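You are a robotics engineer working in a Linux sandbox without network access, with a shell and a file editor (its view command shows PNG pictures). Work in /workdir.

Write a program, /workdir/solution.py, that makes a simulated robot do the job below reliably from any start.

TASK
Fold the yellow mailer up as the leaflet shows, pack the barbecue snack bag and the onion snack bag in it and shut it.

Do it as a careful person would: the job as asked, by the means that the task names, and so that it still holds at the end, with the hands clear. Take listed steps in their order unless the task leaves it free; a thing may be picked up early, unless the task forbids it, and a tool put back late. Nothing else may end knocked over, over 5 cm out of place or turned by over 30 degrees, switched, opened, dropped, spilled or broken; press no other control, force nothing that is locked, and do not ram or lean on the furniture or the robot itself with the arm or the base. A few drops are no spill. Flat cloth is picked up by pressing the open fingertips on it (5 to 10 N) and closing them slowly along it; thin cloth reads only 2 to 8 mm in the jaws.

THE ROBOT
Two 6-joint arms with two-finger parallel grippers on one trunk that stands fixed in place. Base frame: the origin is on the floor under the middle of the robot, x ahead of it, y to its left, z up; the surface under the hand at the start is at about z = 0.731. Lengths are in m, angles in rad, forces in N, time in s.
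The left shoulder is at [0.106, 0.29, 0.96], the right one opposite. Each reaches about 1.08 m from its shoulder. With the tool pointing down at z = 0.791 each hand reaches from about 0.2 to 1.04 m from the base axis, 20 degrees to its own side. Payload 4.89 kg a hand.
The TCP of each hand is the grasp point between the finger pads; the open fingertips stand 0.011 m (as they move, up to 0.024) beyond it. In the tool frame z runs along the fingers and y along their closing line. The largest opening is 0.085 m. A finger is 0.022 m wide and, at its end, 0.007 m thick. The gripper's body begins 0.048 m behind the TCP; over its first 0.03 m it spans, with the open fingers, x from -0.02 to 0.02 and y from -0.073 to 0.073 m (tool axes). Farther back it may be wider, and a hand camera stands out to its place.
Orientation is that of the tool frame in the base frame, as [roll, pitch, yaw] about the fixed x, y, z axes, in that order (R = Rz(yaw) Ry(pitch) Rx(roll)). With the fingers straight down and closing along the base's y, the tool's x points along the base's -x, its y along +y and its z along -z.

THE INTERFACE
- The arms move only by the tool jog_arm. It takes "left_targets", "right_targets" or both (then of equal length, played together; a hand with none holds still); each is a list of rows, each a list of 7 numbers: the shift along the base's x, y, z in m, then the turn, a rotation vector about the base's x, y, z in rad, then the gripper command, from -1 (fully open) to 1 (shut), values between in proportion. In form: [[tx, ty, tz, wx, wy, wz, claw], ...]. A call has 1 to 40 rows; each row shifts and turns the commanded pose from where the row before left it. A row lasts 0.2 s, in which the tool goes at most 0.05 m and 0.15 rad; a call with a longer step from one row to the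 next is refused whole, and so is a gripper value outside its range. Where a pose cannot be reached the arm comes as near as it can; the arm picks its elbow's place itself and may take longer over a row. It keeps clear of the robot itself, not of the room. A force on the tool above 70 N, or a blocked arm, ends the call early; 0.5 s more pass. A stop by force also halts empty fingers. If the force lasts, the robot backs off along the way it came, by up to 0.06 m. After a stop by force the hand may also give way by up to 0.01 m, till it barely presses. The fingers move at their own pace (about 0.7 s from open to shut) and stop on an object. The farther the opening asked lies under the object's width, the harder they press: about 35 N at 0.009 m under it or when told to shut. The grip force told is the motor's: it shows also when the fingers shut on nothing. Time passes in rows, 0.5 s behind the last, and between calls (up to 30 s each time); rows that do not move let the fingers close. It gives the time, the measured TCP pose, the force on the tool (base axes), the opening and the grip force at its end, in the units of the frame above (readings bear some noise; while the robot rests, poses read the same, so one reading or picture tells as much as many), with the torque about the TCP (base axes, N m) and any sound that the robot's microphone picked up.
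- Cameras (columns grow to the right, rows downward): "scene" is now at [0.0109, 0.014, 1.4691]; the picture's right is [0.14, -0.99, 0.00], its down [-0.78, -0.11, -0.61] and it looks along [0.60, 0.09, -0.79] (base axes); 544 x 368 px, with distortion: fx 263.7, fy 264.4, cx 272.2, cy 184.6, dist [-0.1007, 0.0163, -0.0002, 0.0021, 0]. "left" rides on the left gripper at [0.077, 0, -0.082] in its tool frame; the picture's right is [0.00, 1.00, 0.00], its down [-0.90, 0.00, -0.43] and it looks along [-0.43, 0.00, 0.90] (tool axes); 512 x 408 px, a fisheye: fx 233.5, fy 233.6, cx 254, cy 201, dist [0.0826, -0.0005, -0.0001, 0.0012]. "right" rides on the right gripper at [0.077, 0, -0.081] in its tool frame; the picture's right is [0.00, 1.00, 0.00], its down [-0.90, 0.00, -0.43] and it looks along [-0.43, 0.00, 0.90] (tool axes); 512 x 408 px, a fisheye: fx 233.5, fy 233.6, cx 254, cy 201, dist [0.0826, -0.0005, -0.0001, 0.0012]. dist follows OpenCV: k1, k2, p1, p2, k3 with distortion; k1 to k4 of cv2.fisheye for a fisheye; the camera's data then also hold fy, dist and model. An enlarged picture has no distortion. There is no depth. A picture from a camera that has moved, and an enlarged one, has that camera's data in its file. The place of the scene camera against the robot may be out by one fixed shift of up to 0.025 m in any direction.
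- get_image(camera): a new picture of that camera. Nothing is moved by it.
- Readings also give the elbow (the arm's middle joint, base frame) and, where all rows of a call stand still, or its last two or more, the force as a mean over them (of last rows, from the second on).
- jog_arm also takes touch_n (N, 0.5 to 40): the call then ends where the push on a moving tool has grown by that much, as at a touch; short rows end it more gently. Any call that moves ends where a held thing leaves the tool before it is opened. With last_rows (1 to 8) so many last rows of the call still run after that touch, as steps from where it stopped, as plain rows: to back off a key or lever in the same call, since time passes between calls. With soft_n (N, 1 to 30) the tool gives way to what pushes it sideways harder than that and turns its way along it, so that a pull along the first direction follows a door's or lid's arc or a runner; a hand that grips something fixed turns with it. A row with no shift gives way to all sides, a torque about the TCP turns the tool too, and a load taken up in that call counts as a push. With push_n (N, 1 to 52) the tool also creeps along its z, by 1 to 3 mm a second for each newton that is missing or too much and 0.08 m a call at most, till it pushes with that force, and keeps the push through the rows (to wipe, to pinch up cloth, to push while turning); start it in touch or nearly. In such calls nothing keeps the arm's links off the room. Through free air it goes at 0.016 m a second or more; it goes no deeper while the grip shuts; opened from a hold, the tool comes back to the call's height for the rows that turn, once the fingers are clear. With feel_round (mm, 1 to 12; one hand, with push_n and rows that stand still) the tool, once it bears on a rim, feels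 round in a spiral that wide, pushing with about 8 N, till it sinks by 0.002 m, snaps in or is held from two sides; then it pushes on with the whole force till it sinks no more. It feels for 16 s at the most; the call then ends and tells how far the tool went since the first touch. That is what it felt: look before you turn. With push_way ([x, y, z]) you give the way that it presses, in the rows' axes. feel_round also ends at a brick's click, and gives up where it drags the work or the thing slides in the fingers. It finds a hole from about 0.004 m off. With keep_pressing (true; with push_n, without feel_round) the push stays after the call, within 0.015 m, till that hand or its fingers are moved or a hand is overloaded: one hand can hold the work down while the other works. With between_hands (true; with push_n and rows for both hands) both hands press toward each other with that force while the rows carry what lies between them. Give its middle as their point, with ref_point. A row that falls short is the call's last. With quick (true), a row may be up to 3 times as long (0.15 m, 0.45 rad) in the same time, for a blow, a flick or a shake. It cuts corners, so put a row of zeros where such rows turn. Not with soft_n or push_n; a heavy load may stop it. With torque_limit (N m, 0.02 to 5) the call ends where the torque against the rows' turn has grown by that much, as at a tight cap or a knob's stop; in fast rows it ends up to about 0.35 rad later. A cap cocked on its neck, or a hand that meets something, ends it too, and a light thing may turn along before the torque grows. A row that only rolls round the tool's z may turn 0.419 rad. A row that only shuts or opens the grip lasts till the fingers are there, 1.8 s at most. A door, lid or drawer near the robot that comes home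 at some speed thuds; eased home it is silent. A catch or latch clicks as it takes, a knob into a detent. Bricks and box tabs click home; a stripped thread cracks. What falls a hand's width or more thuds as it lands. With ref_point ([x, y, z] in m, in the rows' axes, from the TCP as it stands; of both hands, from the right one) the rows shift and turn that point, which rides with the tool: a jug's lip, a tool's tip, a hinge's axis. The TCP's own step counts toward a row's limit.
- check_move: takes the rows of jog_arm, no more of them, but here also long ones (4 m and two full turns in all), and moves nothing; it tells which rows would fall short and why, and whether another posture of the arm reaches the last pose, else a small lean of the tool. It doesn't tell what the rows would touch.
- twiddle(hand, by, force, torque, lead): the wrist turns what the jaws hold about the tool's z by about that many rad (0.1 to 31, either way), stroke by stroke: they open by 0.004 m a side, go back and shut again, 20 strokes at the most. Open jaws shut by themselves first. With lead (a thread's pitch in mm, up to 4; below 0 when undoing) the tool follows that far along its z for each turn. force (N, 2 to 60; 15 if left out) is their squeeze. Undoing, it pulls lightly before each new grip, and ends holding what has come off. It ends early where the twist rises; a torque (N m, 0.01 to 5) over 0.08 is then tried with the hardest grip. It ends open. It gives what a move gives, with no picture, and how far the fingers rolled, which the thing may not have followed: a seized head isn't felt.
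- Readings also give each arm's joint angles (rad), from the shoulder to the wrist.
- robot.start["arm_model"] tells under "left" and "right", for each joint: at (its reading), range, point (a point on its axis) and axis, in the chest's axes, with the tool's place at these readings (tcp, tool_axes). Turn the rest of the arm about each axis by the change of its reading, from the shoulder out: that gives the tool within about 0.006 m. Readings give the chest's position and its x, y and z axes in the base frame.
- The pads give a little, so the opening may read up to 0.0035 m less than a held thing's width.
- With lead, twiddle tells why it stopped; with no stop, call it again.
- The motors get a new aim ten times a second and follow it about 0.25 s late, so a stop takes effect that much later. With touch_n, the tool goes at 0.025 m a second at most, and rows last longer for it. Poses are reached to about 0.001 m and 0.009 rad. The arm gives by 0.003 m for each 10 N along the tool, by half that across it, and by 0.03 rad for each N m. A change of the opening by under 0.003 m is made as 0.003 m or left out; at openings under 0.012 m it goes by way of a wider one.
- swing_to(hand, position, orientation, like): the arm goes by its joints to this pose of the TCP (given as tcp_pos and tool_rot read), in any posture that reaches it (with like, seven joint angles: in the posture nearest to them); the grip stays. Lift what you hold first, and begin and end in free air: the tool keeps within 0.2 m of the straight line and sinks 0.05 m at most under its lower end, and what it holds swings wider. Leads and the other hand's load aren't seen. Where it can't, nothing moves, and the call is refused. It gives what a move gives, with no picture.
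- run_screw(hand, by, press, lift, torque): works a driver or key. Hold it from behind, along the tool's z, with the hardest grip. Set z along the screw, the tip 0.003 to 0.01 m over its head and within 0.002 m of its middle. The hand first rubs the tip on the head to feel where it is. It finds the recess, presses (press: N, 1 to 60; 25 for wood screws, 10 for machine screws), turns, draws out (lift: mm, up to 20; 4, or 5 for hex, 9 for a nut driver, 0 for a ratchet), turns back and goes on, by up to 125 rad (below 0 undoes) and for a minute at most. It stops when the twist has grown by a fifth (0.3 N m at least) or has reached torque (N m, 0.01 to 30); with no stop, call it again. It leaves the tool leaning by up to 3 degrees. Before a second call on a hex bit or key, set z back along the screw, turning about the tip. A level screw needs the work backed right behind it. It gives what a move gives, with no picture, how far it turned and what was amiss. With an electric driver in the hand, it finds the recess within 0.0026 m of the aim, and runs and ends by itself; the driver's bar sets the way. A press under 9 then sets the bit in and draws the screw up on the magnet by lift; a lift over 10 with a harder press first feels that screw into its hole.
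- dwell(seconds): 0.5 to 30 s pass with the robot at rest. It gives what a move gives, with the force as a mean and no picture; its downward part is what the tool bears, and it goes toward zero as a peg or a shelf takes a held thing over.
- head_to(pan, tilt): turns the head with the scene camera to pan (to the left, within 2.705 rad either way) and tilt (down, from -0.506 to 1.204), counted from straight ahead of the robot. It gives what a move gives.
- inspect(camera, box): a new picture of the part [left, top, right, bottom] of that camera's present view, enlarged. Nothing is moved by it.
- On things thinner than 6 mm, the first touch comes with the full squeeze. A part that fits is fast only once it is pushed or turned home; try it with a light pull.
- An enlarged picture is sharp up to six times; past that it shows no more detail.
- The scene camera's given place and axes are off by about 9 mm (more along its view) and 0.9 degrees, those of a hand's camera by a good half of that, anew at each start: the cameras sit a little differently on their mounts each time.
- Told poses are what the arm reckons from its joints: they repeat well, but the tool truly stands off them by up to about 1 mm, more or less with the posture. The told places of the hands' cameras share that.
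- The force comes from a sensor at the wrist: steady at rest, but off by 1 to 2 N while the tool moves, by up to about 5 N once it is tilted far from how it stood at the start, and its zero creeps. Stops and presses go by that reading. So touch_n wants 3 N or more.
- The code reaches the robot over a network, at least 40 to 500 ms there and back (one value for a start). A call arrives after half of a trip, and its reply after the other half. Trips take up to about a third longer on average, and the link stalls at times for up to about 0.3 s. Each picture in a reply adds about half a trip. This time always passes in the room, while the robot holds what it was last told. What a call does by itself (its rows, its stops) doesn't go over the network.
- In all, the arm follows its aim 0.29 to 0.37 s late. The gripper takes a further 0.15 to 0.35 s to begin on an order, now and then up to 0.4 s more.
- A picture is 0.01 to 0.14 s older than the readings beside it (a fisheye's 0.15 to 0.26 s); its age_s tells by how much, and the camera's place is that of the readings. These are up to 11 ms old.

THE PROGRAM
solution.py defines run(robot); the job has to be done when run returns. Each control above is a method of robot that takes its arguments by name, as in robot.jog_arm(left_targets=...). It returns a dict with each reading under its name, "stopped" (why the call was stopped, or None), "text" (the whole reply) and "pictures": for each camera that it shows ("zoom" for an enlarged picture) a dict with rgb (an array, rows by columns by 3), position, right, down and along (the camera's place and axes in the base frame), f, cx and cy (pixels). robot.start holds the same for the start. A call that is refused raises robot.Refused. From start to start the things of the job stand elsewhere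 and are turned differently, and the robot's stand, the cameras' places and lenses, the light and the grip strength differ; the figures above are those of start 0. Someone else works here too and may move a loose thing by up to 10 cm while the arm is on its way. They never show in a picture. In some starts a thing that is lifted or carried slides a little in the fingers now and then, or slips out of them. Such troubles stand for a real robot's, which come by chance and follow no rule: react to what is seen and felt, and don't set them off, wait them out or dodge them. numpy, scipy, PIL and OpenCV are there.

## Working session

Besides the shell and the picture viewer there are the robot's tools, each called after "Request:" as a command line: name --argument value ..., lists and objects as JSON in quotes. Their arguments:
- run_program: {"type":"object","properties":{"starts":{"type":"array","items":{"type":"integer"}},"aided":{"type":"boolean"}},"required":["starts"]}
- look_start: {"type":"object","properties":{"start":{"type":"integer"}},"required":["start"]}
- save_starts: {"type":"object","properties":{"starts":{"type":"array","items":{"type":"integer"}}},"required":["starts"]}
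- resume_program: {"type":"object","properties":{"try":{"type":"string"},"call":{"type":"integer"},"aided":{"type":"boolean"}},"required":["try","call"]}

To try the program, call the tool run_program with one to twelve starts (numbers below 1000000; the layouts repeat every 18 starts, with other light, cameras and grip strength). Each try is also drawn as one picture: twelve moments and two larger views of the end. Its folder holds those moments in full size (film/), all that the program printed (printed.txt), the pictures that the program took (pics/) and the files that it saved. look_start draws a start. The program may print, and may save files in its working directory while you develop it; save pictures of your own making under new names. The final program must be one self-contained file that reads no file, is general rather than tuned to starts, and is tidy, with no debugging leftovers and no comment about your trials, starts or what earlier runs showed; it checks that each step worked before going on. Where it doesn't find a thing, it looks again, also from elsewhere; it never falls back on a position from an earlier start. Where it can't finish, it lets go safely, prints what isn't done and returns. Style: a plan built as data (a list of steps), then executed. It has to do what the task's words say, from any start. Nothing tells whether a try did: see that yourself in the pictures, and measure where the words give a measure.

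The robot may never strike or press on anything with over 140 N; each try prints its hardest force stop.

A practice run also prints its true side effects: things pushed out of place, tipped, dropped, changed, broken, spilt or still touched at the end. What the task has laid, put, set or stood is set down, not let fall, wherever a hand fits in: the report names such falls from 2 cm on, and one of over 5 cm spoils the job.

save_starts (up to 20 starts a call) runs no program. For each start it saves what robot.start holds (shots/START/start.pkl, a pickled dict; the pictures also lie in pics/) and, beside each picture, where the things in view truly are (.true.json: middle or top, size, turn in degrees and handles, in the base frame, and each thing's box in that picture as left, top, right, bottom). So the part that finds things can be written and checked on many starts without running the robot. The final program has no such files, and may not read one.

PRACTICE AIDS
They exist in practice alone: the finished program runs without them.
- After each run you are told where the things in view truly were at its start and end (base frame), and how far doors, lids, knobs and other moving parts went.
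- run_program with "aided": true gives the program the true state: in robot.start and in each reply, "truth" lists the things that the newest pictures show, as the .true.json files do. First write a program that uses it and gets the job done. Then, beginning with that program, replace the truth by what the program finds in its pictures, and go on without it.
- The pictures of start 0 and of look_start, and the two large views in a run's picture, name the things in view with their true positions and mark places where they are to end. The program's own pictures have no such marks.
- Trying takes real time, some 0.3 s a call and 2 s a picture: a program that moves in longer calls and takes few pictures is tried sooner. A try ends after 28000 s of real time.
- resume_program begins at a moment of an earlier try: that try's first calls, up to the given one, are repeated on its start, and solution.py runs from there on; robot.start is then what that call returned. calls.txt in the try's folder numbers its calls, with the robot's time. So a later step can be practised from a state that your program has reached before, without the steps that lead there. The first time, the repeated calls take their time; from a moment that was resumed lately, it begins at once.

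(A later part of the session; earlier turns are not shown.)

```bash
cd /workdir && cat src/d_arms.py; sed -n 1,330p src/e_job.py
```

```text
# ---------------------------------------------------------------- the robot

class Arms:
    """Turns moves into rows, and keeps the readings."""

    def __init__(self, robot):
        self.robot, self.reading = robot, robot.start
        self.aim = {hand: self.measured(hand) for hand in HANDS}
        self.width = {hand: self.reading[hand + '_width'] for hand in HANDS}
        self.clicks = 0

    def measured(self, hand):
        R = Rotation.from_euler('xyz', self.reading[hand + '_tool_rot']).as_matrix()
        return pose(self.reading[hand + '_tcp_pos'], R)

    def miss(self, hand):
        return np.linalg.norm(difference(self.aim[hand], self.measured(hand))[0])

    def force(self, hand):
        return np.array(self.reading[hand + '_force'])

    def holds(self, hand):
        return self.reading[hand + '_gripper_force'] > 2.5 and self.reading[hand + '_width'] > 0.0008

    def eased(self, hand):
        """Whether a stop has taken the push off a hand that held the work down."""
        return self.miss(hand) > 0.002 and np.linalg.norm(self.force(hand)) < 5

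    def call(self, control, **arguments):
        try:
            reply = getattr(self.robot, control)(**arguments)
        except self.robot.Refused as refusal:
            raise Trouble(f'{control} was refused: {refusal}')
        if 'left_tcp_pos' in reply:
            self.reading = reply
        self.clicks += sum(line.count('click') for line in reply['text'].split('\n') if 'heard' in line)
        return reply

    def view(self, camera, box, table):
        if box is None:
            picture = self.call('get_image', camera=camera)['pictures'][camera]
        else:
            picture = self.call('inspect', camera=camera, box=[int(b) for b in box])['pictures']['zoom']
        balls = [body_balls(hand, self.measured(hand)[None], self.reading[hand + '_width'])[0] for hand in HANDS]
        return View(camera, picture, np.vstack(balls), table)

    def track(self, motion, frame):
        """The pose and the opening of each moving hand, row by row."""
        track = {hand: [] for hand in motion.paths}
        now = dict(self.aim)
        for i in range(max(1, *map(len, motion.paths.values()))):
            goal = {hand: frame @ path[min(i, len(path) - 1)] if len(path) else now[hand]
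                    for hand, path in motion.paths.items()}
            extra = {hand: detour(hand, now[hand], goal[hand]) for hand in goal}
            ways = [np.linalg.norm(difference(now[hand], goal[hand]), axis=1) + [0, np.radians(abs(extra[hand]))]
                    for hand in goal]
            count = max(1, int(np.ceil(np.max(np.divide(ways, [motion.speed, 0.7])) / 0.2)))
            for hand in goal:
                width = motion.widths.get(hand, [self.width[hand]])[:i + 1][-1]
                track[hand] += [(blend(now[hand], goal[hand], part) @ flat(0, 0, extra[hand] * part), width)
                                for part in np.arange(1, count + 1) / count]
            now.update(goal)
        return {hand: rows + rows[-1:] * round(motion.wait / 0.2) for hand, rows in track.items()}

    def follow(self, track, laden=False, **options):
        """Runs a track. Tells whether a touch, or the loss of a load, ended it."""
        while any(track.values()):
            targets = {}
            for hand, rows in track.items():
                targets[hand + '_targets'] = []
                for T, self.width[hand] in rows[:40]:
                    claw = np.clip(1 - self.width[hand] / 0.0425, -1, 1)
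                    targets[hand + '_targets'].append([float(v) for v in np.r_[(*difference(self.aim[hand], T), claw)]])
                    self.aim[hand] = T
            reply = self.call('jog_arm', **targets, **options)
            astray = max(map(self.miss, track)) > 0.012
            done, parted = 40, reply['stopped'] and 'held thing' in reply['text']
            if parted:
                length = max(map(len, track.values()))
                pinning = {hand: [(self.aim[hand], self.width[hand])] * length for hand in HANDS if self.eased(hand)}
                track = {**pinning, **track}
            if reply['stopped'] or astray:
                self.settle(track)
            if parted and (self.holds('right') or not laden):
                # Springy card that leaves a finger ends a call, too; what a hand really holds is checked elsewhere.
                row = re.search(r'in row (\d+)', reply['text'])
                done = max(1, int(row.group(1)) - 1) if row else 1
                track = {hand: rows[:done] + self.way_back(hand, rows[done:] or rows[-1:])
                         for hand, rows in track.items()}
            elif parted or reply['stopped'] and 'touch_n' in options:
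                return True
            elif reply['stopped'] or astray:
                raise Trouble(f"an arm fell short of its way ({reply['stopped'] or 'out of reach'})")
            track = {hand: rows[done:] for hand, rows in track.items()}
        return False

    def settle(self, hands):
        """Takes the measured poses as the aims, as the robot does after a stop."""
        self.aim.update({hand: self.measured(hand) for hand in hands})

    def press(self, hand, force):
        """Sinks or lifts the hand by millimetres till it bears down with that force."""
        for _ in range(4):
            missing = force - self.force(hand)[2]
            if abs(missing) < 2.5:
                return
            sunk = raised(self.aim[hand], -min(missing / 2800, 0.0025))
            self.follow(self.track(move(hand, sunk, wait=0.4), np.eye(4)))
        if abs(force - self.force(hand)[2]) > 6:
            raise Trouble('the fingers find nothing to press on')

    def way_back(self, hand, rows):
        """Rows from where a stop left the hand onto the rest of its track."""
        return [(blend(self.aim[hand], rows[0][0], part), rows[0][1]) for part in (0.25, 0.5, 0.75)] + rows


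# ---------------------------------------------------------------- the job

PLACE = {'x': 0.02, 'y': 0.02, 'yaw': 6}
# From these distances behind the table's edge on, the arms keep above these heights.
LEDGES = ((0, 0), (0.37, 0.15), (0.47, 0.3))


def strayed(before, after):
    """How far a thing's outer parts have moved."""
    shift, turn = difference(place_of(before), place_of(after))
    return np.linalg.norm(shift) + 0.12 * np.linalg.norm(turn)


def merit(fits):
    return fits.sum() - 0.5 * len(fits)


def well_seen(fits, share=0.6):
    return len(fits) >= 30 and fits.mean() >= share


class Job:
    """What is known of the table and the things on it, and the moves and looks that rest on that."""

    def __init__(self, robot):
        self.arms = Arms(robot)
        self.wide = self.table = self.mailer = self.holder = None
        self.greys = {camera: [] for camera in ('scene', *HANDS)}
        self.pockets, self.filling = {}, 0.0
        self.put_down = self.lost_at = None

    def view(self, camera, state, points=None):
        """A new picture; of the scene camera, one enlarged to the points."""
        box = None
        if camera == 'scene' and points is not None:
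            at, size = self.wide.pixels(points, state), np.array(self.wide.rgb.shape[1::-1])
            box = [*np.clip(at.min(0) - 14, 0, size - 40), *np.clip(at.max(0) + 14, 40, size)]
        view = self.arms.view(camera, box, self.table)
        if camera == 'scene' and box is None:
            self.wide = view
        if self.table is not None:
            self.greys[camera].extend(view.table_warmth(state))
        if self.greys[camera]:
            view.grey = np.percentile(self.greys[camera], 35)
        return view

    def views(self, state, hands=()):
        points = np.vstack([put(T, outline) for _, T, outline in shown_faces(state, np.zeros(3))])
        if hands:
            self.arms.call('dwell', seconds=0.5)
        return [self.view(camera, state, points) for camera in ('scene', *hands)]

    def locate(self, guesses, spreads, hands=(), others=(), share=0.6):
        """A thing's state from new pictures (None if they don't show it), and those pictures."""
        for span, turns in ((0, ()), (0.2, range(-60, 61, 4))):
            if span:
                wide = self.view('scene', guesses[0])
                guesses = [search(wide, guess, span, guess['yaw'] + np.array(turns), others, self.on_table)[0]
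                           for guess in guesses]
            views = self.views(guesses[0], hands)
            nearby = (search(views[0], guess, 0.06, guess['yaw'] + np.arange(-8, 9, 4), others)[0] for guess in guesses)
            found, fits = None, np.zeros(0)
            for guess in chain(guesses, nearby):
                other, other_fits = fit(views, guess, spreads)
                if found is None or merit(other_fits) > merit(fits) + 0.05 * len(fits):
                    found, fits = other, other_fits
                if well_seen(fits, 0.85):
                    break
            if well_seen(fits, share):
                return found, views
        return None, views

    def look(self, hands=(), guesses=({},)):
        """Finds the mailer anew, with the angles of its standing walls; guesses are angles that it may have now."""
        seen = ('front', 'back') if hands == HANDS else ('back',)
        walls = {wall: 8 if wall in guesses[0] else 3 for wall in seen if wall in {**self.mailer, **guesses[0]}}
        found, views = self.locate([{**self.mailer, **guess} for guess in guesses], {**PLACE, **walls}, hands)
        if found is None:
            raise Trouble('the mailer is not to be seen in the shape it should have')
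        self.mailer = found
        return views

    def measure(self, goal):
        """Measures the creases of the goal, and tells whether each lies within its range."""
        guesses = [{name: part * np.mean(span) for name, span in goal.items()} for part in (1, 0, 0.3, 0.6)]
        views = self.look(HANDS, guesses)
        for name in goal:
            self.mailer[name] = crease_angle(views, self.mailer, name)
        return all(low <= self.mailer[name] <= high for name, (low, high) in goal.items())

    def on_table(self, points):
        return abs(put(inverse(self.table), points)[..., 1] - 0.19) < 0.18

    def spot(self, views, thing, places, others):
        """Where a thing, turned any way, shows best round these places."""
        guesses = [{**self.mailer, **thing, 'x': x, 'y': y} for x, y, _ in places]
        return max((search(view, guess, 0.19, range(0, 180, 10), others, self.on_table)
                    for view, guess in product(views, guesses)), key=itemgetter(1))[0]

    def look_for_holder(self, hands=(), guesses=({},)):
        if self.holder is None:
            thing = {'shape': holder_shape, 'contrast': 0.35, 'filled': (-1, 1)}
            places = put(self.table, [(x, 0.19, 0) for x in (-0.35, 0, 0.35, 0.7)])
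            self.holder = self.spot([self.view('scene', self.mailer)], thing, places, [self.mailer])
        spreads = {**PLACE, **{('lean', s): 6 for s in SIDE}}
        found, views = self.locate([{**self.holder, **guess} for guess in guesses], spreads, hands, [self.mailer], 0.45)
        if found is None:
            raise Trouble('the holder with the bags is not to be seen')
        self.holder = found
        return views

    def room(self, hand, poses):
        """How far the arm keeps from the end of its reach, the robot, the holder, the table and what is on it."""
        balls = body_balls(hand, poses)
        arm = balls[:, 12:27]
        _, y, z = np.moveaxis(put(inverse(self.table), arm[..., :3]), -1, 0)
        ledges = [np.hypot(np.maximum(depth - y, 0), np.maximum(z - height, 0)) for depth, height in LEDGES]
        size = [PLATE[0] / 2, PLATE[1] / 2, PLATE[2] + BAG[2] if self.holder['filled'] else POCKET[2]]
        beside = np.linalg.norm(np.maximum(abs(put(inverse(place_of(self.holder)), balls[..., :3])) - size, 0), axis=-1)
        return min(joint_room(hand, poses).min(), trunk_room(balls),
                   (beside - balls[..., 3]).min(), (ledges - arm[..., 3]).min())

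    def way_room(self, hand, way):
        """The room along a way and over its ends, less a little for turning the wrist to get there and back."""
        rolls = arm_posture(hand, np.array([self.arms.aim[hand], way[0], way[-1]]))[0][:, 5]
        room = self.room(hand, np.array([*way, *raised(way[[0, -1]], 0.15)]))
        return min(0.05, room) - 0.002 * abs(rolls - rolls[0]).sum()

    def card_room(self, places):
        """How far the mailer keeps from the holder at these places."""
        rings = [put(T, np.linspace(outline, np.roll(outline, -1, 0), 5)).reshape(-1, 3)
                 for _, T, outline in shown_faces({**self.mailer, 'x': 0, 'y': 0, 'z': 0, 'yaw': 0}, np.zeros(3))]
        points = np.vstack([put(inverse(place_of(self.holder)) @ M, np.vstack(rings)) for M in places])
        return (abs(points[:, :2]) - np.array(PLATE[:2]) / 2).max(1).min()

    def go(self, motion, frame=np.eye(4), **options):
        """Makes one move and checks what it should lead to. Tells whether a touch ended it."""
        arms = self.arms
        track = arms.track(motion, frame)
        for hand, rows in track.items():
            if joint_room(hand, rows[-1][0][None])[0] < -0.012:
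                raise Trouble(f'the {hand} hand cannot reach there')
        before = {hand: arms.force(hand) for hand in HANDS}
        touched = arms.follow(track, **options)
        if any(np.linalg.norm(arms.force(h)) > max(32, np.linalg.norm(before[h]) + 3) for h in HANDS):
            raise Trouble('something is in the way')
        for hand in track:
            if motion.press:
                arms.press(hand, motion.press + before[hand][2])
            if motion.holds and not arms.holds(hand):
                raise Trouble(f'the {hand} hand has nothing in its grip')
        return touched

    def act(self, motion):
        """Brings the hands near, makes sure that the mailer is still there, and goes through with the motion."""
        before = self.mailer
        self.go(motion(before)[0], place_of(before))
        self.look()
        if strayed(before, self.mailer) > 0.012:
            raise Trouble('the mailer has moved')
        first, *rest = motion(self.mailer)
        if strayed(before, self.mailer) > 0.002:
            rest.insert(0, first._replace(paths={hand: path[-1:] for hand, path in first.paths.items()}))
        for step in rest:
            self.go(step, place_of(self.mailer))

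    def hover(self, hand, T):
        """Takes the open hand to a pose for a picture, or as near as it reaches."""
        self.go(move(hand, within_reach(hand, T), 0.085, wait=0.4))

    def park(self, hands=HANDS):
        """Takes the hands up and aside."""
        robot, middle = put(inverse(self.table), [np.zeros(3), place_of(self.mailer)[:3, 3]])[:, 0]
        paths = {}
        for s, hand in SIDE.items():
            if hand in hands:
                x = max(middle + 0.3, robot + 0.15) if s > 0 else min(middle - 0.3, robot - 0.45)
                rest, now = self.table @ pose([x, 0.08, 0.27], tool(s * 10)), self.arms.aim[hand]
                paths[hand] = [within_reach(hand, T) for T in (raised(now, max(0, rest[2, 3] - now[2, 3])), rest)]
        self.go(Move(paths, wait=0.4))
        self.arms.settle([hand for hand in hands if self.arms.miss(hand) > 0.003])

    def let_go(self):
        """Frees both hands from the card that they hold or press, and draws them back along their fingers."""
        if self.table is None:
            return
        arms = self.arms
        for hand in sorted(HANDS, key=arms.holds):
            if put(inverse(self.table), arms.aim[hand][:3, 3])[2] < 0.25:
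                if arms.holds(hand) and not (hand == 'right' and self.put_down):
                    self.go(move(hand, width=arms.reading[hand + '_width'] + 0.03, wait=0.4))
                self.go(move(hand, backed(arms.aim[hand], 0.11), speed=0.08))
        self.park()


# ---------------------------------------------------------------- surveying

SURVEY_POSES = ((0.17, -0.08, -10), (0.04, -0.08, -140), (0.17, 0.05, -60))


def spot_blank(job):
    """Finds the flat blank and the table roughly, turning the head and clearing the view if need be."""
    arms = job.arms
    guess = {'shape': mailer_shape, 'contrast': 0.7, 'x': 0.65, 'y': 0.05, 'z': 0.731, 'yaw': 0}
    for pan in (None, 0.0, 0.5, -0.5):
        if pan is not None:
            job.go(Move({hand: [pose([0.45, -s * 0.6, 1.08], tool(0, 0, 180))] for s, hand in SIDE.items()}))
            arms.call('head_to', pan=pan, tilt=0.85)
        view = job.view('scene', guess)
        found, score = search(view, guess, 0.55, range(-180, 180, 5))
        if score > 0.55:
            job.mailer = fit([view], found, PLACE)[0]
            job.table = find_table(view, job.mailer)
            return
    raise Trouble('the flat mailer is not to be seen')


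def feel_height(job):
    """The table's height, from a touch on the middle of the blank."""
    T = finger(put(place_of(job.mailer), [0, 0.02, CARD]), tool(0, 0, 180))
    job.go(move('left', [raised(T, 0.12), raised(T, 0.035)], 0, speed=0.15))
    if not job.go(move('left', raised(T, -0.025), speed=0.015), touch_n=4):
        raise Trouble('the table is not where it seemed')
    job.go(move('left', raised(job.arms.aim['left'], -0.002), speed=0.01))
    height = put(job.arms.measured('left'), [0, 0, tip_length(0)])[2] - CARD
    job.go(move('left', raised(T, 0.05)))
    return height


def survey(job, step):
    """Finds the blank, the table and the holder, and learns from the blank how the cameras sit."""
    job.table = job.holder = None
    spot_blank(job)
    rough, views = job.mailer, []
    job.park()
    for s, hand in ((1, 'right'), (-1, 'left')):
        for x, y, bearing in SURVEY_POSES:
            job.hover(hand, place_of({**rough, 'yaw': -90}) @ handed(pose([x, y, 0.24], tool(0, 0, bearing)), s))
            views.append(job.view(hand, rough))
        if hand == 'right':
            job.park([hand])
    state = search(views[-2], rough, 0.16, rough['yaw'] + np.arange(-30, 31, 3))[0]
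    job.mailer = fit(views[-2:-1], state, {**PLACE, 'z': 0.01})[0]
    state = {**job.mailer, 'z': feel_height(job)}
    job.park()
    shift = (place_of(state) - place_of(rough))[:3, 3]
    state.update(zip(mount_keys('scene'), shift @ job.wide.told[:3, :3]))
    views += job.views(state)
    mounts = {key: spread for camera, off in (('scene', 0.02), ('left', 0.006), ('right', 0.006))
              for key, spread in zip(mount_keys(camera), [off] * 3 + [1] * 3)}
    job.mailer = fit(views, state, {**PLACE, **mounts}, (0.025, 0.02, 0.014, 0.009, 0.006, 0.004, 0.003, 0.003))[0]
    if not all(well_seen(fit([view], job.mailer, PLACE, [0.003])[1], 0.7) for view in views):
        raise Trouble('the pictures of the mailer do not agree')
    near = pose(shift) @ job.table
    view = job.view('scene', job.mailer, plane_grid(near, -0.42, 0.43, -0.06, 0.07, 0.06).reshape(-1, 3))
    job.table = find_table(view, job.mailer, near)
    job.look_for_holder()


# ---------------------------------------------------------------- moving the mailer

SLIDING_SPOTS = [(s * x, y) for s in SIDE for x, y in ((0.125, 0), (0.108, 0.09), (0.108, -0.09))]


def glide(A, B):
    """Mailer poses from A to B."""
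    return [blend(A, B, part) for part in np.linspace(0, 1, int(abs(yaw_of(inverse(A) @ B)) / 4) + 3)]


def pressing_tips(job, hand, way):
    """For each spot on the blank, a rating and the pose of the hand that presses on it along the way."""
    for spot in SLIDING_SPOTS:
        tips = [finger([*spot, CARD], tool(0, 0, bearing)) for bearing in (-90, 0, 90, 180)]
        room, T = max(((job.way_room(hand, way @ T), T) for T in tips), key=itemgetter(0))
        inside = (inverse(job.table) @ way @ T)[:, 1, 3].min() - 0.02
        yield min(room, 2 * inside, 0.015) + 0.02 * room, T


def slides(job, goal):
    """Rated places to slide the blank to, the goal and stops before it, each with the poses of the hands."""
    now = place_of(job.mailer)
    x, yaw = put(inverse(goal), now[:3, 3])[0], yaw_of(inverse(goal) @ now)
    stops = [goal @ flat(x + aside, min(0.065, abs(yaw * part) / 900), yaw * part)
             for aside, part in product((-0.14, -0.08, -0.03, 0.05), (0.85, 0.6, 0.3, 0))]
    for stop in [goal, *stops]:
        way = np.array(glide(now, stop))
        crowding = max(0, min(0.012, job.card_room([now, goal])) - job.card_room(way))
        left_to_do = (stop is not goal) + abs(yaw_of(inverse(goal) @ stop)) / 20
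        for pair in product(*(pressing_tips(job, hand, way) for hand in HANDS)):
            ratings, tips = zip(*pair)
            apart = gaps(*(body_balls(hand, way @ T, 0) for hand, T in zip(HANDS, tips))).min()
            yield sum(ratings) + 2 * min(apart, 0.025) - 3 * crowding - 0.008 * left_to_do, stop, tips


def slide_blank(job, goal):
    """Slides the flat blank toward the goal under the fingertips of both hands."""
    _, stop, tips = max(slides(job, goal), key=itemgetter(0))

    def both(*heights, **how):
        return together(*(move(hand, [raised(T, z) for z in heights], 0, **how) for hand, T in zip(HANDS, tips)))

    job.act(lambda angles: [both(0.16, 0.05), both(0.008, speed=0.08), both(-0.004, speed=0.02, wait=0.4, press=12)])
    now = place_of(job.mailer)
    job.go(Move({hand: glide(now, stop) @ inverse(now) @ job.arms.aim[hand] for hand in HANDS}, speed=0.05))
    job.go(both(0.06), stop)
    return stop


def drag_by_wall(job, goal):
    """Moves the mailer to the goal by its front wall, first away from the holder if it needs room to turn."""
    def grip(camera):
        return front_grip(job.mailer['front'], -0.03, 0, camera)

    def way(camera):
        now = place_of(job.mailer)
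        least = min(0.012, job.card_room([now, goal]) - 0.001)
        for aside in np.arange(0, 0.2, 0.02):
            via = pose(-aside * job.table[:3, 0]) @ now
            places = glide(now, via) * int(aside > 0) + glide(via, goal)
            if job.card_room(places) > least:
                break
        return np.array(places) @ grip(camera)

    camera = max((0, 180), key=lambda c: job.way_room('left', way(c)))
    job.act(lambda angles: grasp('left', grip(camera), 0.045, 0.07, [pose([0, -0.03, 0.23]) @ grip(camera)]))
    job.go(move('left', way(camera), speed=0.09))
    for step in release('left', goal @ grip(camera), 0.08):
        job.go(step)
    return goal
```

```bash
cd /workdir && sed -n 330,600p src/e_job.py; cat src/f_plan.py; cat t14.py
```

```text
def shift_mailer(job, goal):
    reached = (drag_by_wall if job.mailer.get('front', 0) > 60 else slide_blank)(job, goal)
    job.mailer = {**job.mailer, 'x': reached[0, 3], 'y': reached[1, 3], 'yaw': yaw_of(reached)}
    job.park()
    job.look()


def room_for(job, motions):
    """A function that tells, for a pose of the mailer, how much room the arms have for these motions."""
    moves = [step for motion in motions for step in motion({'front': 87, 'back': 86, 'flap': 68})]
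    poses = {hand: np.vstack([step.paths[hand] for step in moves if hand in step.paths]) for hand in HANDS}
    poses['left'] = np.vstack([poses['left'], [backed(front_grip(90, -0.03, 0, 0), way) for way in (0, 0.15)]])
    last, pairs = {}, []
    for hand, T in ((hand, T) for step in moves for hand, path in step.paths.items() for T in path):
        last[hand] = T
        pairs += [[last[h] for h in HANDS]] if len(last) == 2 else []
    pairs = np.array([pair for i, pair in enumerate(pairs)
                      if i % 5 == 0 or np.abs(np.subtract(pair, pairs[i - 1])[:, :3, 3]).max() > 0.04])

    def room(M):
        apart = gaps(*(body_balls(hand, M @ pairs[:, i])[:, :31] for i, hand in enumerate(HANDS))).min()
        return min(0.05, apart - 0.005, 2 * job.card_room([M]), *(job.room(hand, M @ poses[hand]) for hand in HANDS))

    return room


def bring(job, site, motions):
    """Brings the mailer to a place of the site that leaves the arms room for these motions."""
    room = room_for(job, motions)
    for _ in range(7):
        now = inverse(job.table) @ place_of(job.mailer)
        depths = site.depths(yaw_of(now))
        on_site = (min(site.yaws) - 4 < yaw_of(now) < max(site.yaws) + 4
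                   and min(depths) - 0.006 < now[1, 3] < max(depths) + 0.006)
        if on_site and room(job.table @ now) > 0.02:
            return
        holder = put(inverse(job.table), place_of(job.holder)[:3, 3])[0]
        places = [flat(holder - gap, y, yaw)
                  for gap in np.arange(site.gap, 0.55, 0.03) for yaw in site.yaws for y in site.depths(yaw)]
        goal = job.table @ max(places, key=lambda M: room(job.table @ M) - 0.01 * np.linalg.norm(M - now))
        if on_site and room(job.table @ now) > room(goal) - 0.006:
            return
        shift_mailer(job, goal)
    raise Trouble('the mailer does not come to its place')


# ---------------------------------------------------------------- packing

def over_box(x, z, width=0.018, y=-0.007):
    return finger([x, y, z], tool(0, -3), width)


def packing_reach(angles):
    return [move('right', [over_box(-0.03, 0.05), over_box(0.056, 0.05), over_box(0, 0.16), over_box(0.15, 0.185)]),
            move('left', finger([-0.3, 0, 0.25], tool()))]


def name_pockets(job, view):
    """The barbecue bag is the redder of the two."""
    def redness(s):
        inside = plane_grid(pocket_pose(job.holder, s) @ UPRIGHT, -0.024, 0.025, 0.06, 0.095, 0.002)
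        red, green, blue = np.moveaxis(np.log(view.colours(inside, job.holder) + 6), -1, 0)
        return np.mean(3 * red - 2 * green - blue)

    s = max((-1, 1), key=redness)
    job.pockets = dict(zip(FLAVOURS, (s, -s)))


def grip_gently(job, width, steps):
    """Closes the right hand step by step from that width. Tells whether it has come to squeeze a little."""
    for step in range(steps):
        job.go(move('right', width=max(0.004, width - 0.003 * step), wait=0.4))
        if job.arms.reading['right_gripper_force'] > 6:
            return True
    return job.arms.holds('right')


def carry(job, *path, speed=0.2, **options):
    """Takes the bag in the right hand along the path, taking up any slack on the way."""
    arms = job.arms
    for T in path:
        for _ in range(3):
            job.go(move('right', T, speed=speed), laden=True, **options)
            if arms.reading['right_gripper_force'] > 4:
                break
            if not grip_gently(job, arms.width['right'] - 0.003, 3):
                job.put_down, job.lost_at = None, arms.aim['right'][:3, 3]
                raise Trouble('the bag has slipped out')


def in_pocket(job, view, s):
    """Whether a bag stands up from pocket s."""
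    return misfits(view, {**job.holder, 'filled': (*job.holder['filled'], s)}) < misfits(view, job.holder)


def take_from_holder(job, flavour):
    """Takes the bag by its top. Tells whether it was in its pocket."""
    def above(bearing):
        return place_of(job.holder) @ finger([0, 0, 0.18], tool(0, 0, bearing))

    for _ in range(4):
        before = job.holder
        bearing = max((0, 180), key=lambda b: -above(b)[:3, 0] @ place_of(job.mailer)[:3, 1])
        job.go(move('right', above(bearing), 0.052))
        scene, close = job.look_for_holder(['right'])
        if strayed(before, job.holder) < 0.02:
            break
    if not job.pockets:
        name_pockets(job, close)
    s = job.pockets[flavour]
    if s not in job.holder['filled']:
        if not in_pocket(job, scene, s):
            return False
        job.look_for_holder(['right'], [{'filled': (*job.holder['filled'], s)}])
    R, bag = above(bearing)[:3, :3], pocket_pose(job.holder, s)
    top, grip = finger(put(bag, [0, 0, 0.1]), R, 0.018), finger(put(bag, [0, 0, 0.081]), R, 0.018)
    job.go(move('right', raised(top, 0.03)))
    if job.go(move('right', [top, grip], speed=0.025), touch_n=5) or not grip_gently(job, 0.021, 4):
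        raise Trouble('the fingers have not got the bag')
    job.holder = {**job.holder, 'filled': tuple(k for k in job.holder['filled'] if k != s)}
    job.put_down = lay_over
    carry(job, raised(grip, 0.105), speed=0.1)
    return True


def make_room(job):
    """Takes the box away from where the lost bag is thought to be. Tells whether that was needed."""
    M, along = place_of(job.mailer), job.table[:3, 0]
    apart = (job.lost_at - M[:3, 3]) @ along
    if abs(apart) < 0.21:
        shift_mailer(job, pose(along * np.copysign(min(0.1, 0.25 - abs(apart)), -apart)) @ M)
    return abs(apart) < 0.21


def find_fallen_bag(job):
    """The bag's pose, from looks round where it was lost and then from right above it."""
    thing, others = {'shape': lying_bag_shape, 'contrast': 0.25}, [job.mailer, job.holder]
    below = flat(*job.lost_at[:2], yaw_of(job.table), job.mailer['z'])
    views = [job.view('scene', job.mailer, plane_grid(below, -0.2, 0.21, -0.2, 0.21, 0.2).reshape(-1, 3))]
    job.hover('right', below @ pose([0, 0, 0.26], tool()))
    bag = job.spot([*views, job.view('right', job.mailer)], thing, [job.lost_at], others)
    job.hover('right', pose(put(place_of(bag), [0, 0, 0.26]), below[:3, :3] @ tool()))
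    bag = job.locate([bag], {**PLACE, 'z': 0.01}, ['right'], others, 0.35)[0]
    if bag is None:
        tip_inward(job)
        raise Trouble('the fallen bag is not to be seen')
    job.lost_at = place_of(bag)[:3, 3]
    return place_of(bag)


def take_from_table(job):
    """Takes a fallen bag by its long edges; where the holder is in the way, rakes it clear instead."""
    make_room(job)
    bag = find_fallen_bag(job)
    if make_room(job):
        bag = find_fallen_bag(job)
    grip = min((bag @ finger([0, 0, 0.003], tool(0, 0, bearing), 0.048) for bearing in (-90, 90)),
               key=lambda T: T[:3, 0] @ place_of(job.mailer)[:3, 1])
    job.go(move('right', [raised(grip, 0.24), raised(grip, 0.12)], 0.08))
    if job.go(move('right', grip, speed=0.025), touch_n=4):
        grip = raised(job.arms.aim['right'], 0.003)
        raked = pose(0.06 * unit((bag - place_of(job.holder))[:3, 3] * [1, 1, 0])) @ grip
        job.go(move('right', [grip, raked, raised(raked, 0.12)], speed=0.05))
        raise Trouble('the fingers had no room beside the bag')
    if not grip_gently(job, 0.057, 6):
        raise Trouble('the fingers have not got the bag')
    job.put_down = set_down
    carry(job, raised(grip, 0.16), speed=0.1)


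def carry_to_box(job):
    """Carries the bag round the standing lid to beside the box, and gives the box's pose."""
    for _ in range(4):
        before = job.mailer
        x, y, _ = put(inverse(place_of(before)), job.arms.aim['right'][:3, 3])
        way = [(max(x, 0.24), y), (0.24, -0.03)] * int(y > 0) + [(0.15, -0.025)]
        carry(job, *(place_of(before) @ over_box(x, 0.185, y=y) for x, y in way))
        job.look(['right'])
        if strayed(before, job.mailer) < 0.012:
            return place_of(job.mailer)
    raise Trouble('the mailer does not stay put')


def lean_over(job, x, z, width, low):
    """Lays a bag that stands at x over to the left, between the opening fingers."""
    M, rows = place_of(job.mailer), np.linspace((x, z, width), (x - 0.036, 0.052, 0.07), 12)
    job.go(move('right', [over_box(*row) for row in rows], rows[:, 2]), M)
    job.go(move('right', [over_box(x - 0.044, low, 0.07), over_box(x - 0.064, low, 0.07)], speed=0.03), M)
    job.go(move('right', over_box(x - 0.06, 0.12, 0.07, -0.015), speed=0.1), M)


def tip_inward(job):
    """Lays a bag flat that may have come to stand at the right end of the box."""
    way = [over_box(0.15, 0.25, 0.07, -0.03), over_box(0.062, 0.15, 0.07),
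           over_box(0.062, 0.079, 0.07), over_box(0.03, 0.079, 0.07)]
    job.go(move('right', way, 0.07, speed=0.08), place_of(job.mailer))
    lean_over(job, 0.034, 0.075, 0.07, 0.046)


def lay_over(job, packed):
    """Stands a bag that is held by its top in the box, and lays it over."""
    M, x = carry_to_box(job), 0.034 + 0.022 * packed
    carry(job, M @ over_box(x, 0.16), speed=0.1)
    carry(job, M @ over_box(x, 0.055), speed=0.025, touch_n=3)
    height = put(inverse(M) @ job.arms.aim['right'], [0, 0, tip_length(0.018)])[2]
    if height > 0.115:
        raise Trouble('the bag has met the rim')
    job.put_down, job.lost_at = None, job.arms.aim['right'][:3, 3]
    lean_over(job, x, height, 0.024, 0.036 + 0.008 * packed)


def set_down(job, packed):
    """Lowers a bag that is held by its edges into the box, crosswise."""
    M, x = carry_to_box(job), 0.016 * packed - 0.008
    carry(job, M @ over_box(0.11, 0.115, 0.048), M @ over_box(x, 0.105, 0.048, 0), speed=0.1)
    carry(job, M @ over_box(x, 0.005, 0.048, 0.001), speed=0.025, touch_n=3)
    if put(inverse(M) @ job.arms.aim['right'], [0, 0, tip_length(0.048)])[2] > 0.045:
        raise Trouble('the bag has met the rim')
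    job.put_down, job.lost_at = None, job.arms.aim['right'][:3, 3]
    job.go(move('right', width=0.07, wait=0.4))
    job.go(move('right', over_box(0, 0.12, 0.07, -0.01), speed=0.06), M)


def put_aside(job):
    """Sets the bag in the hand down on the table, between the box and the holder."""
    T = finger(blend(place_of(job.mailer), place_of(job.holder), 0.6)[:3, 3], job.table[:3, :3] @ tool(0, -10))
    job.go(move('right', raised(T, 0.22)))
    job.go(move('right', T, speed=0.025), touch_n=3)
    job.go(move('right', width=0.075, wait=0.6))
    job.park()


def box_is_fuller(job):
    """Looks into the box, and tells whether pale film covers more of its floor than before."""
    job.go(move('right', over_box(0, 0.15, 0.07, -0.03), 0.07), place_of(job.mailer))
    view = job.look(['right'])[-1]
    floor = plane_grid(raised(place_of(job.mailer), 0.02), -0.075, 0.075, -0.05, 0.05, 0.002)
    warm = warmth(view.colours(floor, job.mailer)) - view.grey
    filling = np.mean(warm < 0.6 * np.percentile(warm, 85))
    if filling < max(0.2, job.filling + 0.07):
        return False
    job.filling = filling
    return True


def pack(job, step):
    """Packs the bag from wherever it is: in its pocket, in the hand or, after a slip, on the table."""
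    if not job.put_down:
        if job.lost_at is not None and box_is_fuller(job):
            job.lost_at = None
            with suppress(Trouble):
                tip_inward(job)
            return
        job.park(['right'])
        if not take_from_holder(job, step.goal):
            take_from_table(job)
            job.park(['right'])
            bring(job, step.site, step.motions)
    job.put_down(job, FLAVOURS.index(step.goal))
    if not box_is_fuller(job):
        raise Trouble('the bag is not to be seen in the box')
    job.lost_at = None


# ---------------------------------------------------------------- the plan

# Where a step can be done: the least gap to the holder, the yaws, and for a yaw the distances from the table's edge.
Site = namedtuple('Site', 'gap yaws depths')
FRONT_OVERHANGS = Site(0.32, [0], lambda yaw: [0.095])
FLAP_OVERHANGS = Site(0.41, [-124, -131, -138, -145], lambda yaw: [-0.042 - put(flat(0, 0, yaw), [0.04, 0.304, 0])[1]])
ON_TABLE = Site(0.27, range(-40, 25, 8), lambda yaw: [0.09, 0.13, 0.17])

# A step brings the mailer to a place of its site with room for its motions and the further ones, and does its work.
# The goal of a fold gives the range in which each of its creases has to come to rest.
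Step = namedtuple('Step', 'name work site motions goal further', defaults=[None, (), None, ()])
SQUARE, STRAIGHT = (78, 102), (-40, 16)


def fold(job, step):
    for motion in step.motions:
        job.act(motion)
    if not job.measure(step.goal):
        raise Trouble('the card has not come to its angle')


def fold_and_lock(job, step):
    for motion in step.motions:
        job.act(motion)
    if job.arms.clicks < 2:
        raise Trouble('the tabs did not click home')
    job.look(HANDS, [dict.fromkeys(step.goal, 89.5)])


def ear_step(s, wall, *motions, further=()):
    ear = f'{SIDE[s]} {wall} ear'
    return Step(f'fold the {ear} in', fold, ON_TABLE, on_side(s, *motions), {ear: SQUARE}, on_side(s, *further))


def side_step(s):
    goal = {f'{SIDE[s]} {panel}': (70, 110) for panel in ('outer', 'top', 'inner')}
    name = f'roll the {SIDE[s]} side wall in and lock it'
    return Step(name, fold_and_lock, ON_TABLE, on_side(s, hold_lid, roll_side), goal)


CLOSING = [hold_lid_low, fold_first_wing, fold_flap, hold_flap, fold_second_wing, pin_rim, shut_lid]

PLAN = [
    Step('find the mailer and the bags', survey),
    Step('raise the front wall', fold, FRONT_OVERHANGS, [pin_for_front, raise_front],
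         {'front': SQUARE, 'left front ear': STRAIGHT, 'right front ear': STRAIGHT}),
    Step('raise the back wall', fold, FLAP_OVERHANGS, on_side(-1, pin_for_back, raise_back), {'back': (78, 94)}),
    ear_step(-1, 'front', hold_front, fold_front_ear, further=[hold_lid, fold_back_ear]),
    ear_step(-1, 'back', hold_lid, fold_back_ear),
    ear_step(1, 'front', hold_front, fold_front_ear, further=[hold_lid, fold_back_ear, hold_lid, roll_side]),
    ear_step(1, 'back', hold_lid, fold_back_ear),
    side_step(1),
    side_step(-1),
    Step('pack the barbecue snack bag', pack, ON_TABLE, [packing_reach], 'barbecue', CLOSING),
    Step('pack the onion snack bag', pack, ON_TABLE, [packing_reach], 'onion'),
    Step('fold the right wing in', fold, ON_TABLE, [hold_lid_low, fold_first_wing], {'right wing': SQUARE}),
    Step('fold the tuck flap over', fold, ON_TABLE, [hold_lid_low, fold_flap], {'flap': (55, 80)}),
    Step('fold the left wing in', fold, ON_TABLE, [hold_flap, fold_second_wing], {'left wing': SQUARE}),
    Step('shut the lid', fold, ON_TABLE, [pin_rim, shut_lid], {'lid': (80, 97), 'flap': (78, 125)}),
]


def perform(job, step):
    if step.site:
        bring(job, step.site, [*step.motions, *step.further])
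    step.work(job, step)
    with suppress(Trouble):
        job.park()


def attempt(job, step, tries=6):
    """Tells whether the step got done; after each trouble the hands let go and the mailer is looked at anew."""
    job.arms.clicks = 0
    for tried in range(tries):
        try:
            if tried and isinstance(step.goal, dict):
                job.measure(step.goal)
            perform(job, step)
            return True
        except Trouble as trouble:
            print(f'{step.name}: {trouble}')
            with suppress(Trouble):
                job.let_go()
    return False


def run(robot):
    job = Job(robot)
    for i, step in enumerate(PLAN):
        if not attempt(job, step):
            if job.put_down:
                with suppress(Trouble):
                    put_aside(job)
            print('Not done: ' + '; '.join(left.name for left in PLAN[i:]))
            return
    print('The mailer is folded up, packed and shut.')
exec(open('dev.py').read())
def old(v,h,s):
    r,g,b=np.moveaxis(np.log(v.colours(plane_grid(pocket_pose(h,s)@UPRIGHT,-0.024,0.025,0.06,0.095,0.002),h)+6),-1,0);return np.mean(3*r-2*g-b)
def new(v,h,s,z=0.075):
    r,g,b=np.moveaxis(np.log(v.colours(plane_grid(pocket_pose(h,s)@pose([0,0,z]),-0.022,0.023,-0.009,0.0095,0.001),h)+6),-1,0);return np.median(r-g)
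for L in looks('0[567]*'):
    h=L['found']
    if h and h['shape'] is holder_shape and len(h['filled'])==2 and len(L['views'])==2 and 'barbecue snack bag' in L['truth']:
        s=int(np.sign(put(inverse(place_of(h)),L['truth']['barbecue snack bag']['centre'])[1]));v=L['views'][1]
        print(L['run'][9:],'%.2f %.2f'%(old(v,h,s)-old(v,h,-s),new(v,h,s)-new(v,h,-s)),end=' | ')
print()
for n,p,x,y,z,yaw,bx,by in [(200,282,.554,-.392,.729,-105,.522,-.384),(201,350,.631,-.312,.724,-88,.598,-.313),(202,291,.702,-.056,.735,37,.721,-.083),(203,387,.711,-.052,.721,5,.714,-.085),(204,296,.662,-.245,.736,139,.683,-.22),(205,310,.477,-.143,.724,85,.51,-.145),(206,364,.655,-.185,.732,135,.678,-.162),(207,299,.708,-.265,.727,33,.726,-.293),(208,291,.653,-.194,.738,123,.681,-.176),(209,281,.617,-.149,.724,136,.64,-.125)]:
    v=View('right',load(f'runs/080_start{n}/pics/{p}_right.png'),np.zeros((0,4)));h=dict(x=x,y=y,z=z,yaw=yaw);s=int(np.sign(put(inverse(place_of(h)),[bx,by,0])[1]))
    print(n,'%.2f %.2f'%(old(v,h,s)-old(v,h,-s),new(v,h,s)-new(v,h,-s)),end=' | ')
```

```bash
cd /workdir && cat build.py z_dev.py ed.py sum.sh last.sh; cat dev.py | head -60
```

```text
"""build.py final | dev [stop] | resume RUN STEP [stop]"""
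import sys,glob,base64,pickle,zlib,os
s=''.join(open(f).read() for f in sorted(glob.glob('/workdir/src/[a-y]_*.py')))
a=sys.argv[1:]
if a[0]!='final':
    R,first,call,stop='',0,0,99
    if a[0]=='resume':
        d=glob.glob(f'/workdir/runs/{a[1]}' if '_' in a[1] else f'/workdir/runs/{int(a[1]):03d}_*')[0];first=int(a[2]);b=open(f'{d}/step{first:02d}.pkl','rb').read()
        call=pickle.loads(b)[0];R=base64.b64encode(zlib.compress(b)).decode();print(os.path.basename(d),'call',call);a=a[2:]
    if a[1:]: stop=int(a[1])
    s+=f'\nRESUME={R!r}\nFIRST={first}\nRESUME_CALL={call}\nSTOP_AT={stop}\n'+open('/workdir/z_dev.py').read()
    if os.path.exists('/workdir/z_extra.py'): s+=open('/workdir/z_extra.py').read()
open('/workdir/solution.py','w').write(s);compile(s,'s','exec')


# ================================================================ DEV
import pickle as _pk, base64 as _b64, time as _time, traceback as _tb, zlib as _zl
np.set_printoptions(precision=3,suppress=True,linewidth=250)
def LOG(*a):
    with open('log.txt','a') as f: print(*a,file=f)
_D={'n':RESUME_CALL,'truth':{},'fresh':{},'clock':0,'looks':0}
_call0=Arms.call
def _call(self,control,**k):
    _D['n']+=1
    r=_call0(self,control,**k)
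    _D['clock']=r.get('clock',_D['clock'])
    t=r.get('truth')
    if t:
        if isinstance(t,dict): t=t.get('things',[])
        f={x['name'].replace('yellow mailer ',''):x for x in t}
        for n in('yellow mailer','wooden bag holder','barbecue snack bag','onion snack bag'):
            if n in f and n in _D['truth']:
                d=np.subtract(f[n]['centre'],_D['truth'][n]['centre'])
                if np.linalg.norm(d)>0.012: LOG('     jump',_D['n'],n[:6],d,'to',f[n]['centre'],f[n]['yaw'],f[n].get('tilt'),[q.name for q in _tb.extract_stack()][-7:-3])
        _D['truth'].update(f)
        if control in('get_image','inspect'): _D['fresh'].update(f)
    if control=='jog_arm':
        _D['fresh']={}
        extra=[l[:150] for l in r['text'].split('\n') if not l.startswith(('stops so far','left_','right_','chest','head','clock','left joints','right joints')) and 'changed by as much' not in l]
        F=[round(float(np.linalg.norm(self.force(h))),1) for h in HANDS]
        for h in HANDS:
            if 0.005<r[h+'_width']<0.0085 and self.width[h]==0: LOG('  pinch',_D['n'],h,r[h+'_width'],r[h+'_gripper_force'])
        if extra and not('row 3 (left' in extra[0]) or max(F)>22 or min(F)>9: LOG('     >',_D['n'],'F',F,'w',r['left_width'],r['right_width'],*extra)
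    return r
Arms.call=_call
def _short(n): return n.replace(' wall','').replace('right ','R').replace('left ','L').replace(' ear','E').replace('lid wing','wing').replace('tuck ','')
def _plain(st): return {k:(v.__name__ if k=='shape' else v) for k,v in st.items()} if st else st
def _live(st): return {k:(globals()[v] if k=='shape' else v) for k,v in st.items()} if st else st
def _vdump(v): return (v.camera,{k:(np.asarray(x,np.uint8) if k=='rgb' else x) for k,x in v.data.items()},v.balls,v.grey)
_loc0=Job.locate
def _loc(job,state,spreads,*a,**k):
    found,views=_loc0(job,state,spreads,*a,**k);state=state[0]
    kind=state['shape'].__name__[:6];t=_D['fresh'].get({'mailer':'yellow mailer','holder':'wooden bag holder'}.get(kind));st=found or state
    sh=[fit([v],st,{'x':1e-6},[0.003])[1] for v in views]
    msg='  look %d t=%.0f %s %s %s'%(_D['n'],_D['clock'],kind,'' if found else 'LOST',' '.join('%d/%d'%(x.sum(),len(x)) for x in sh))
    msg+=' moved %.1f'%(1000*strayed(state,st))
    if t:
        msg+=' err %.1f %.1f %.1f yaw %.1f'%(1000*(st['x']-t['centre'][0]),1000*(st['y']-t['centre'][1]),1000*(st['z']-t['foot_top_z'][0]),(st['yaw']-t['yaw']+90)%180-90)
    msg+=' '+' '.join('%s=%.0f'%(_short(str(n)),st.get(n,0)) for n in spreads if n not in PLACE)
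    if kind=='mailer' and len(views)>1: msg+=' | '+' '.join('%s=%.0f'%(_short(n),v['now']) for n,v in sorted(_D['fresh'].items()) if abs(v.get('now',0))>2)
    LOG(msg)
    _pk.dump((_plain(state),_plain(found),spreads,[_vdump(v) for v in views],dict(_D['fresh']),job.table,_plain(job.mailer),_plain(job.holder)),open('look%04d.pkl'%_D['n'],'wb'))
    return found,views
Job.locate=_loc
_press0=Arms.press
def _press(self,hand,force):
    f=self.force(hand)[2];z=self.aim[hand][2,3]
    try: _press0(self,hand,force)
    finally: LOG('  press %s %.1f -> %.1f of %.1f dz %.1f'%(hand,f,self.force(hand)[2],force,1000*(self.aim[hand][2,3]-z)))
Arms.press=_press
_meas0=Job.measure
def _meas(job,goal):
    r=_meas0(job,goal);T={_short(n):v.get('now') for n,v in _D['fresh'].items()}
    LOG('  measure',r,' '.join('%s=%s/%s'%(_short(n),round(job.mailer[n]),T.get(_short(n))) for n in goal));return r
Job.measure=_meas
_perform0=perform
def perform(job,step):
    i=FULL_PLAN.index(step)
    LOG('## step',i,step.name,'call',_D['n'],'t=%.0f'%_D['clock'])
    keep={k:(_plain(v) if isinstance(v,dict) and 'shape' in v else v) for k,v in vars(job).items() if k not in('arms','wide')}
    keep['greys']={c:[float(np.percentile(g,35))]*3000 if g else [] for c,g in job.greys.items()}
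    w=job.wide and _vdump(job.wide)
    if w: w[1]['rgb']=w[1]['rgb']*0
    _pk.dump((_D['n'],keep,w,job.arms.aim,job.arms.width),open('step%02d.pkl'%(i+100*_D.setdefault(i,0)),'wb'));_D[i]+=1
    if i>=STOP_AT: raise SystemExit
    try: return _perform0(job,step)
    except Trouble as e:
        LOG('TROUBLE',_D['n'],e,[f.name for f in _tb.extract_tb(e.__traceback__)][2:]);raise
_init0=Job.__init__
def _init(job,robot):
    _init0(job,robot);_D['job']=job
    if RESUME:
        n,keep,w,job.arms.aim,job.arms.width=_pk.loads(_zl.decompress(_b64.b64decode(RESUME)))
        for k,v in keep.items(): setattr(job,k,_live(v) if isinstance(v,dict) and 'shape' in v else v)
        if w: job.wide=View(*w[:3])
Job.__init__=_init
_run0=run
FULL_PLAN=list(PLAN)
def run(robot):
    del PLAN[:FIRST]
    try: _run0(robot)
    except SystemExit: pass
    except Exception as e: print('CRASH',e);LOG(_tb.format_exc()[-900:])
    job=_D['job']
    for c in('scene','left','right'): job.arms.call('get_image',camera=c)
    LOG('END t=%.0f'%_D['clock'],' '.join('%s=%.0f'%(_short(n),v['now']) for n,v in sorted(_D['truth'].items()) if abs(v.get('now',0))>2))
    T=_D['truth'];m=T.get('yellow mailer')
    if m and job.mailer:
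        M=inverse(flat(*m['centre'][:2],job.mailer['yaw'],job.mailer['z']))
        LOG('BAGS',*[(n[:3],(1000*put(M,T[n]['centre'])).round(),round((T[n]['yaw']-m['yaw']+90)%180-90),T[n].get('tilt')) for n in('barbecue snack bag','onion snack bag') if n in T])
def sub(p,a,b,new):
    s=open(p).read();i=s.index(a);j=s.index(b,i) if b else len(s);open(p,'w').write(s[:i]+new+s[j:])
def rep(p,a,b):
    s=open(p).read();assert s.count(a)==1,(a,s.count(a));open(p,'w').write(s.replace(a,b))
A,B,C,D,E,F=['src/'+n+'.py' for n in 'a_geometry b_vision c_motions d_arms e_job f_plan'.split()]
#!/bin/bash
# sum.sh RUN [width]
for d in runs/$1_*; do echo "=== $d"; grep -v -e '^## step' -e '^  look' -e '^  press' -e '^  pinch.* [23][0-9]\.[0-9]$' -e 'jump.*yellow.*fold_and_lock' -e 'F .* w 0.0 0.0[123].*stopped in row [34] (right' -e 'measure True' -e 'heard: click, click$' $d/log.txt | grep -v "jump.*yellow.*\(drag_by\|slide_bl\)" | grep -v "jump.*\(barbec\|onion\).*\(carry\|lay_over\|set_down\)" | grep -v "jump.*yellow.* [0-9] ..perform., .fold_and_lock" | cut -c1-${2:-220}; grep LOST $d/log.txt | cut -c1-150; done
cat $(ls -d runs/* | tail -1)/log.txt | sed "s/ | back=.*//; s/'//g" | cut -c1-${1:-170}
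import glob,pickle,json,time,sys
from PIL import Image
for f in sorted(glob.glob('/workdir/src/[a-y]_*.py')): exec(compile(open(f).read(),f,'exec'))
from tr import truth
np.set_printoptions(precision=4,suppress=True,linewidth=200)
def start(s): return pickle.load(open(f'/workdir/shots/{s}/start.pkl','rb'))
def ballsof(r):
    out=[]
    for h in HANDS:
        T=pose(r[h+'_tcp_pos'],Rotation.from_euler('xyz',r[h+'_tool_rot']).as_matrix());out+=[hand_balls(T[None],r[h+'_width'])[0],arm_balls(h,T[None])[0]]
    return np.vstack(out)
def overlay(v,st,k=2):
    im=cv2.resize(v.rgb.astype(np.uint8),None,fx=k,fy=k,interpolation=cv2.INTER_CUBIC)
    n,s,at,no,sc=outline_marks(v,st)
    if len(at):
        o=warm_edges(v,at,no,np.maximum(0.003*sc,2.5),st)
        for p,e,c in zip(at,o,sc): cv2.circle(im,tuple(int(round(x)) for x in (p+.5)*k-.5),1,(0,0,255) if abs(e)<max(1.2,.0025*c) else (255,0,0),-1)
    return im
def tile(ims,cols,out='/workdir/pics/m.png',scale=1):
    ims=[cv2.resize(np.ascontiguousarray(i).astype(np.uint8),None,fx=scale,fy=scale,interpolation=cv2.INTER_AREA) for i in ims]
    h=max(i.shape[0] for i in ims);w=max(i.shape[1] for i in ims);W=np.zeros((h*-(-len(ims)//cols),w*cols,3),np.uint8)
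    for k,i in enumerate(ims): W[h*(k//cols):,w*(k%cols):][:i.shape[0],:i.shape[1]]=i if i.ndim==3 else i[...,None]
    Image.fromarray(W).save(out)

from cam import load
res=pickle.load(open('/workdir/calib.pkl','rb'));Es={s:E@flat(0,0.014) for s,E in pickle.load(open('/workdir/tables.pkl','rb')).items()}
def wire(v,st,k=2):
    im=cv2.resize(v.rgb.astype(np.uint8),None,fx=k,fy=k,interpolation=cv2.INTER_CUBIC)
    for n,T,o in shown_faces(st,v.place(st)[:3,3]):
        ring=np.vstack([np.linspace(a,b,4,endpoint=False) for a,b in zip(o,np.roll(o,-1,0))])
        cv2.polylines(im,[((v.pixels(put(T,ring),st)+.5)*k-.5).round().astype(np.int32)],True,(0,0,255),1)
    return im
def live(st): return {k:(globals()[v] if k=='shape' else v) for k,v in st.items()} if st else st
def looks(run,n=None):
    for f in sorted(glob.glob(f'/workdir/runs/{run}/look*.pkl')):
        k=int(f[-8:-4])
        if n is not None and k not in n: continue
        st,fo,sp,vs,tr,table,m,h=pickle.load(open(f,'rb'))[:8];V=[]
        for c,d,b,g in vs: v=View(c,d,b);v.grey=g;v.table=table;V.append(v)
        yield dict(n=k,state=live(st),found=live(fo),spreads=sp,views=V,truth=tr,table=table,mailer=live(m),holder=live(h),run=f.split('/')[-2])
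```

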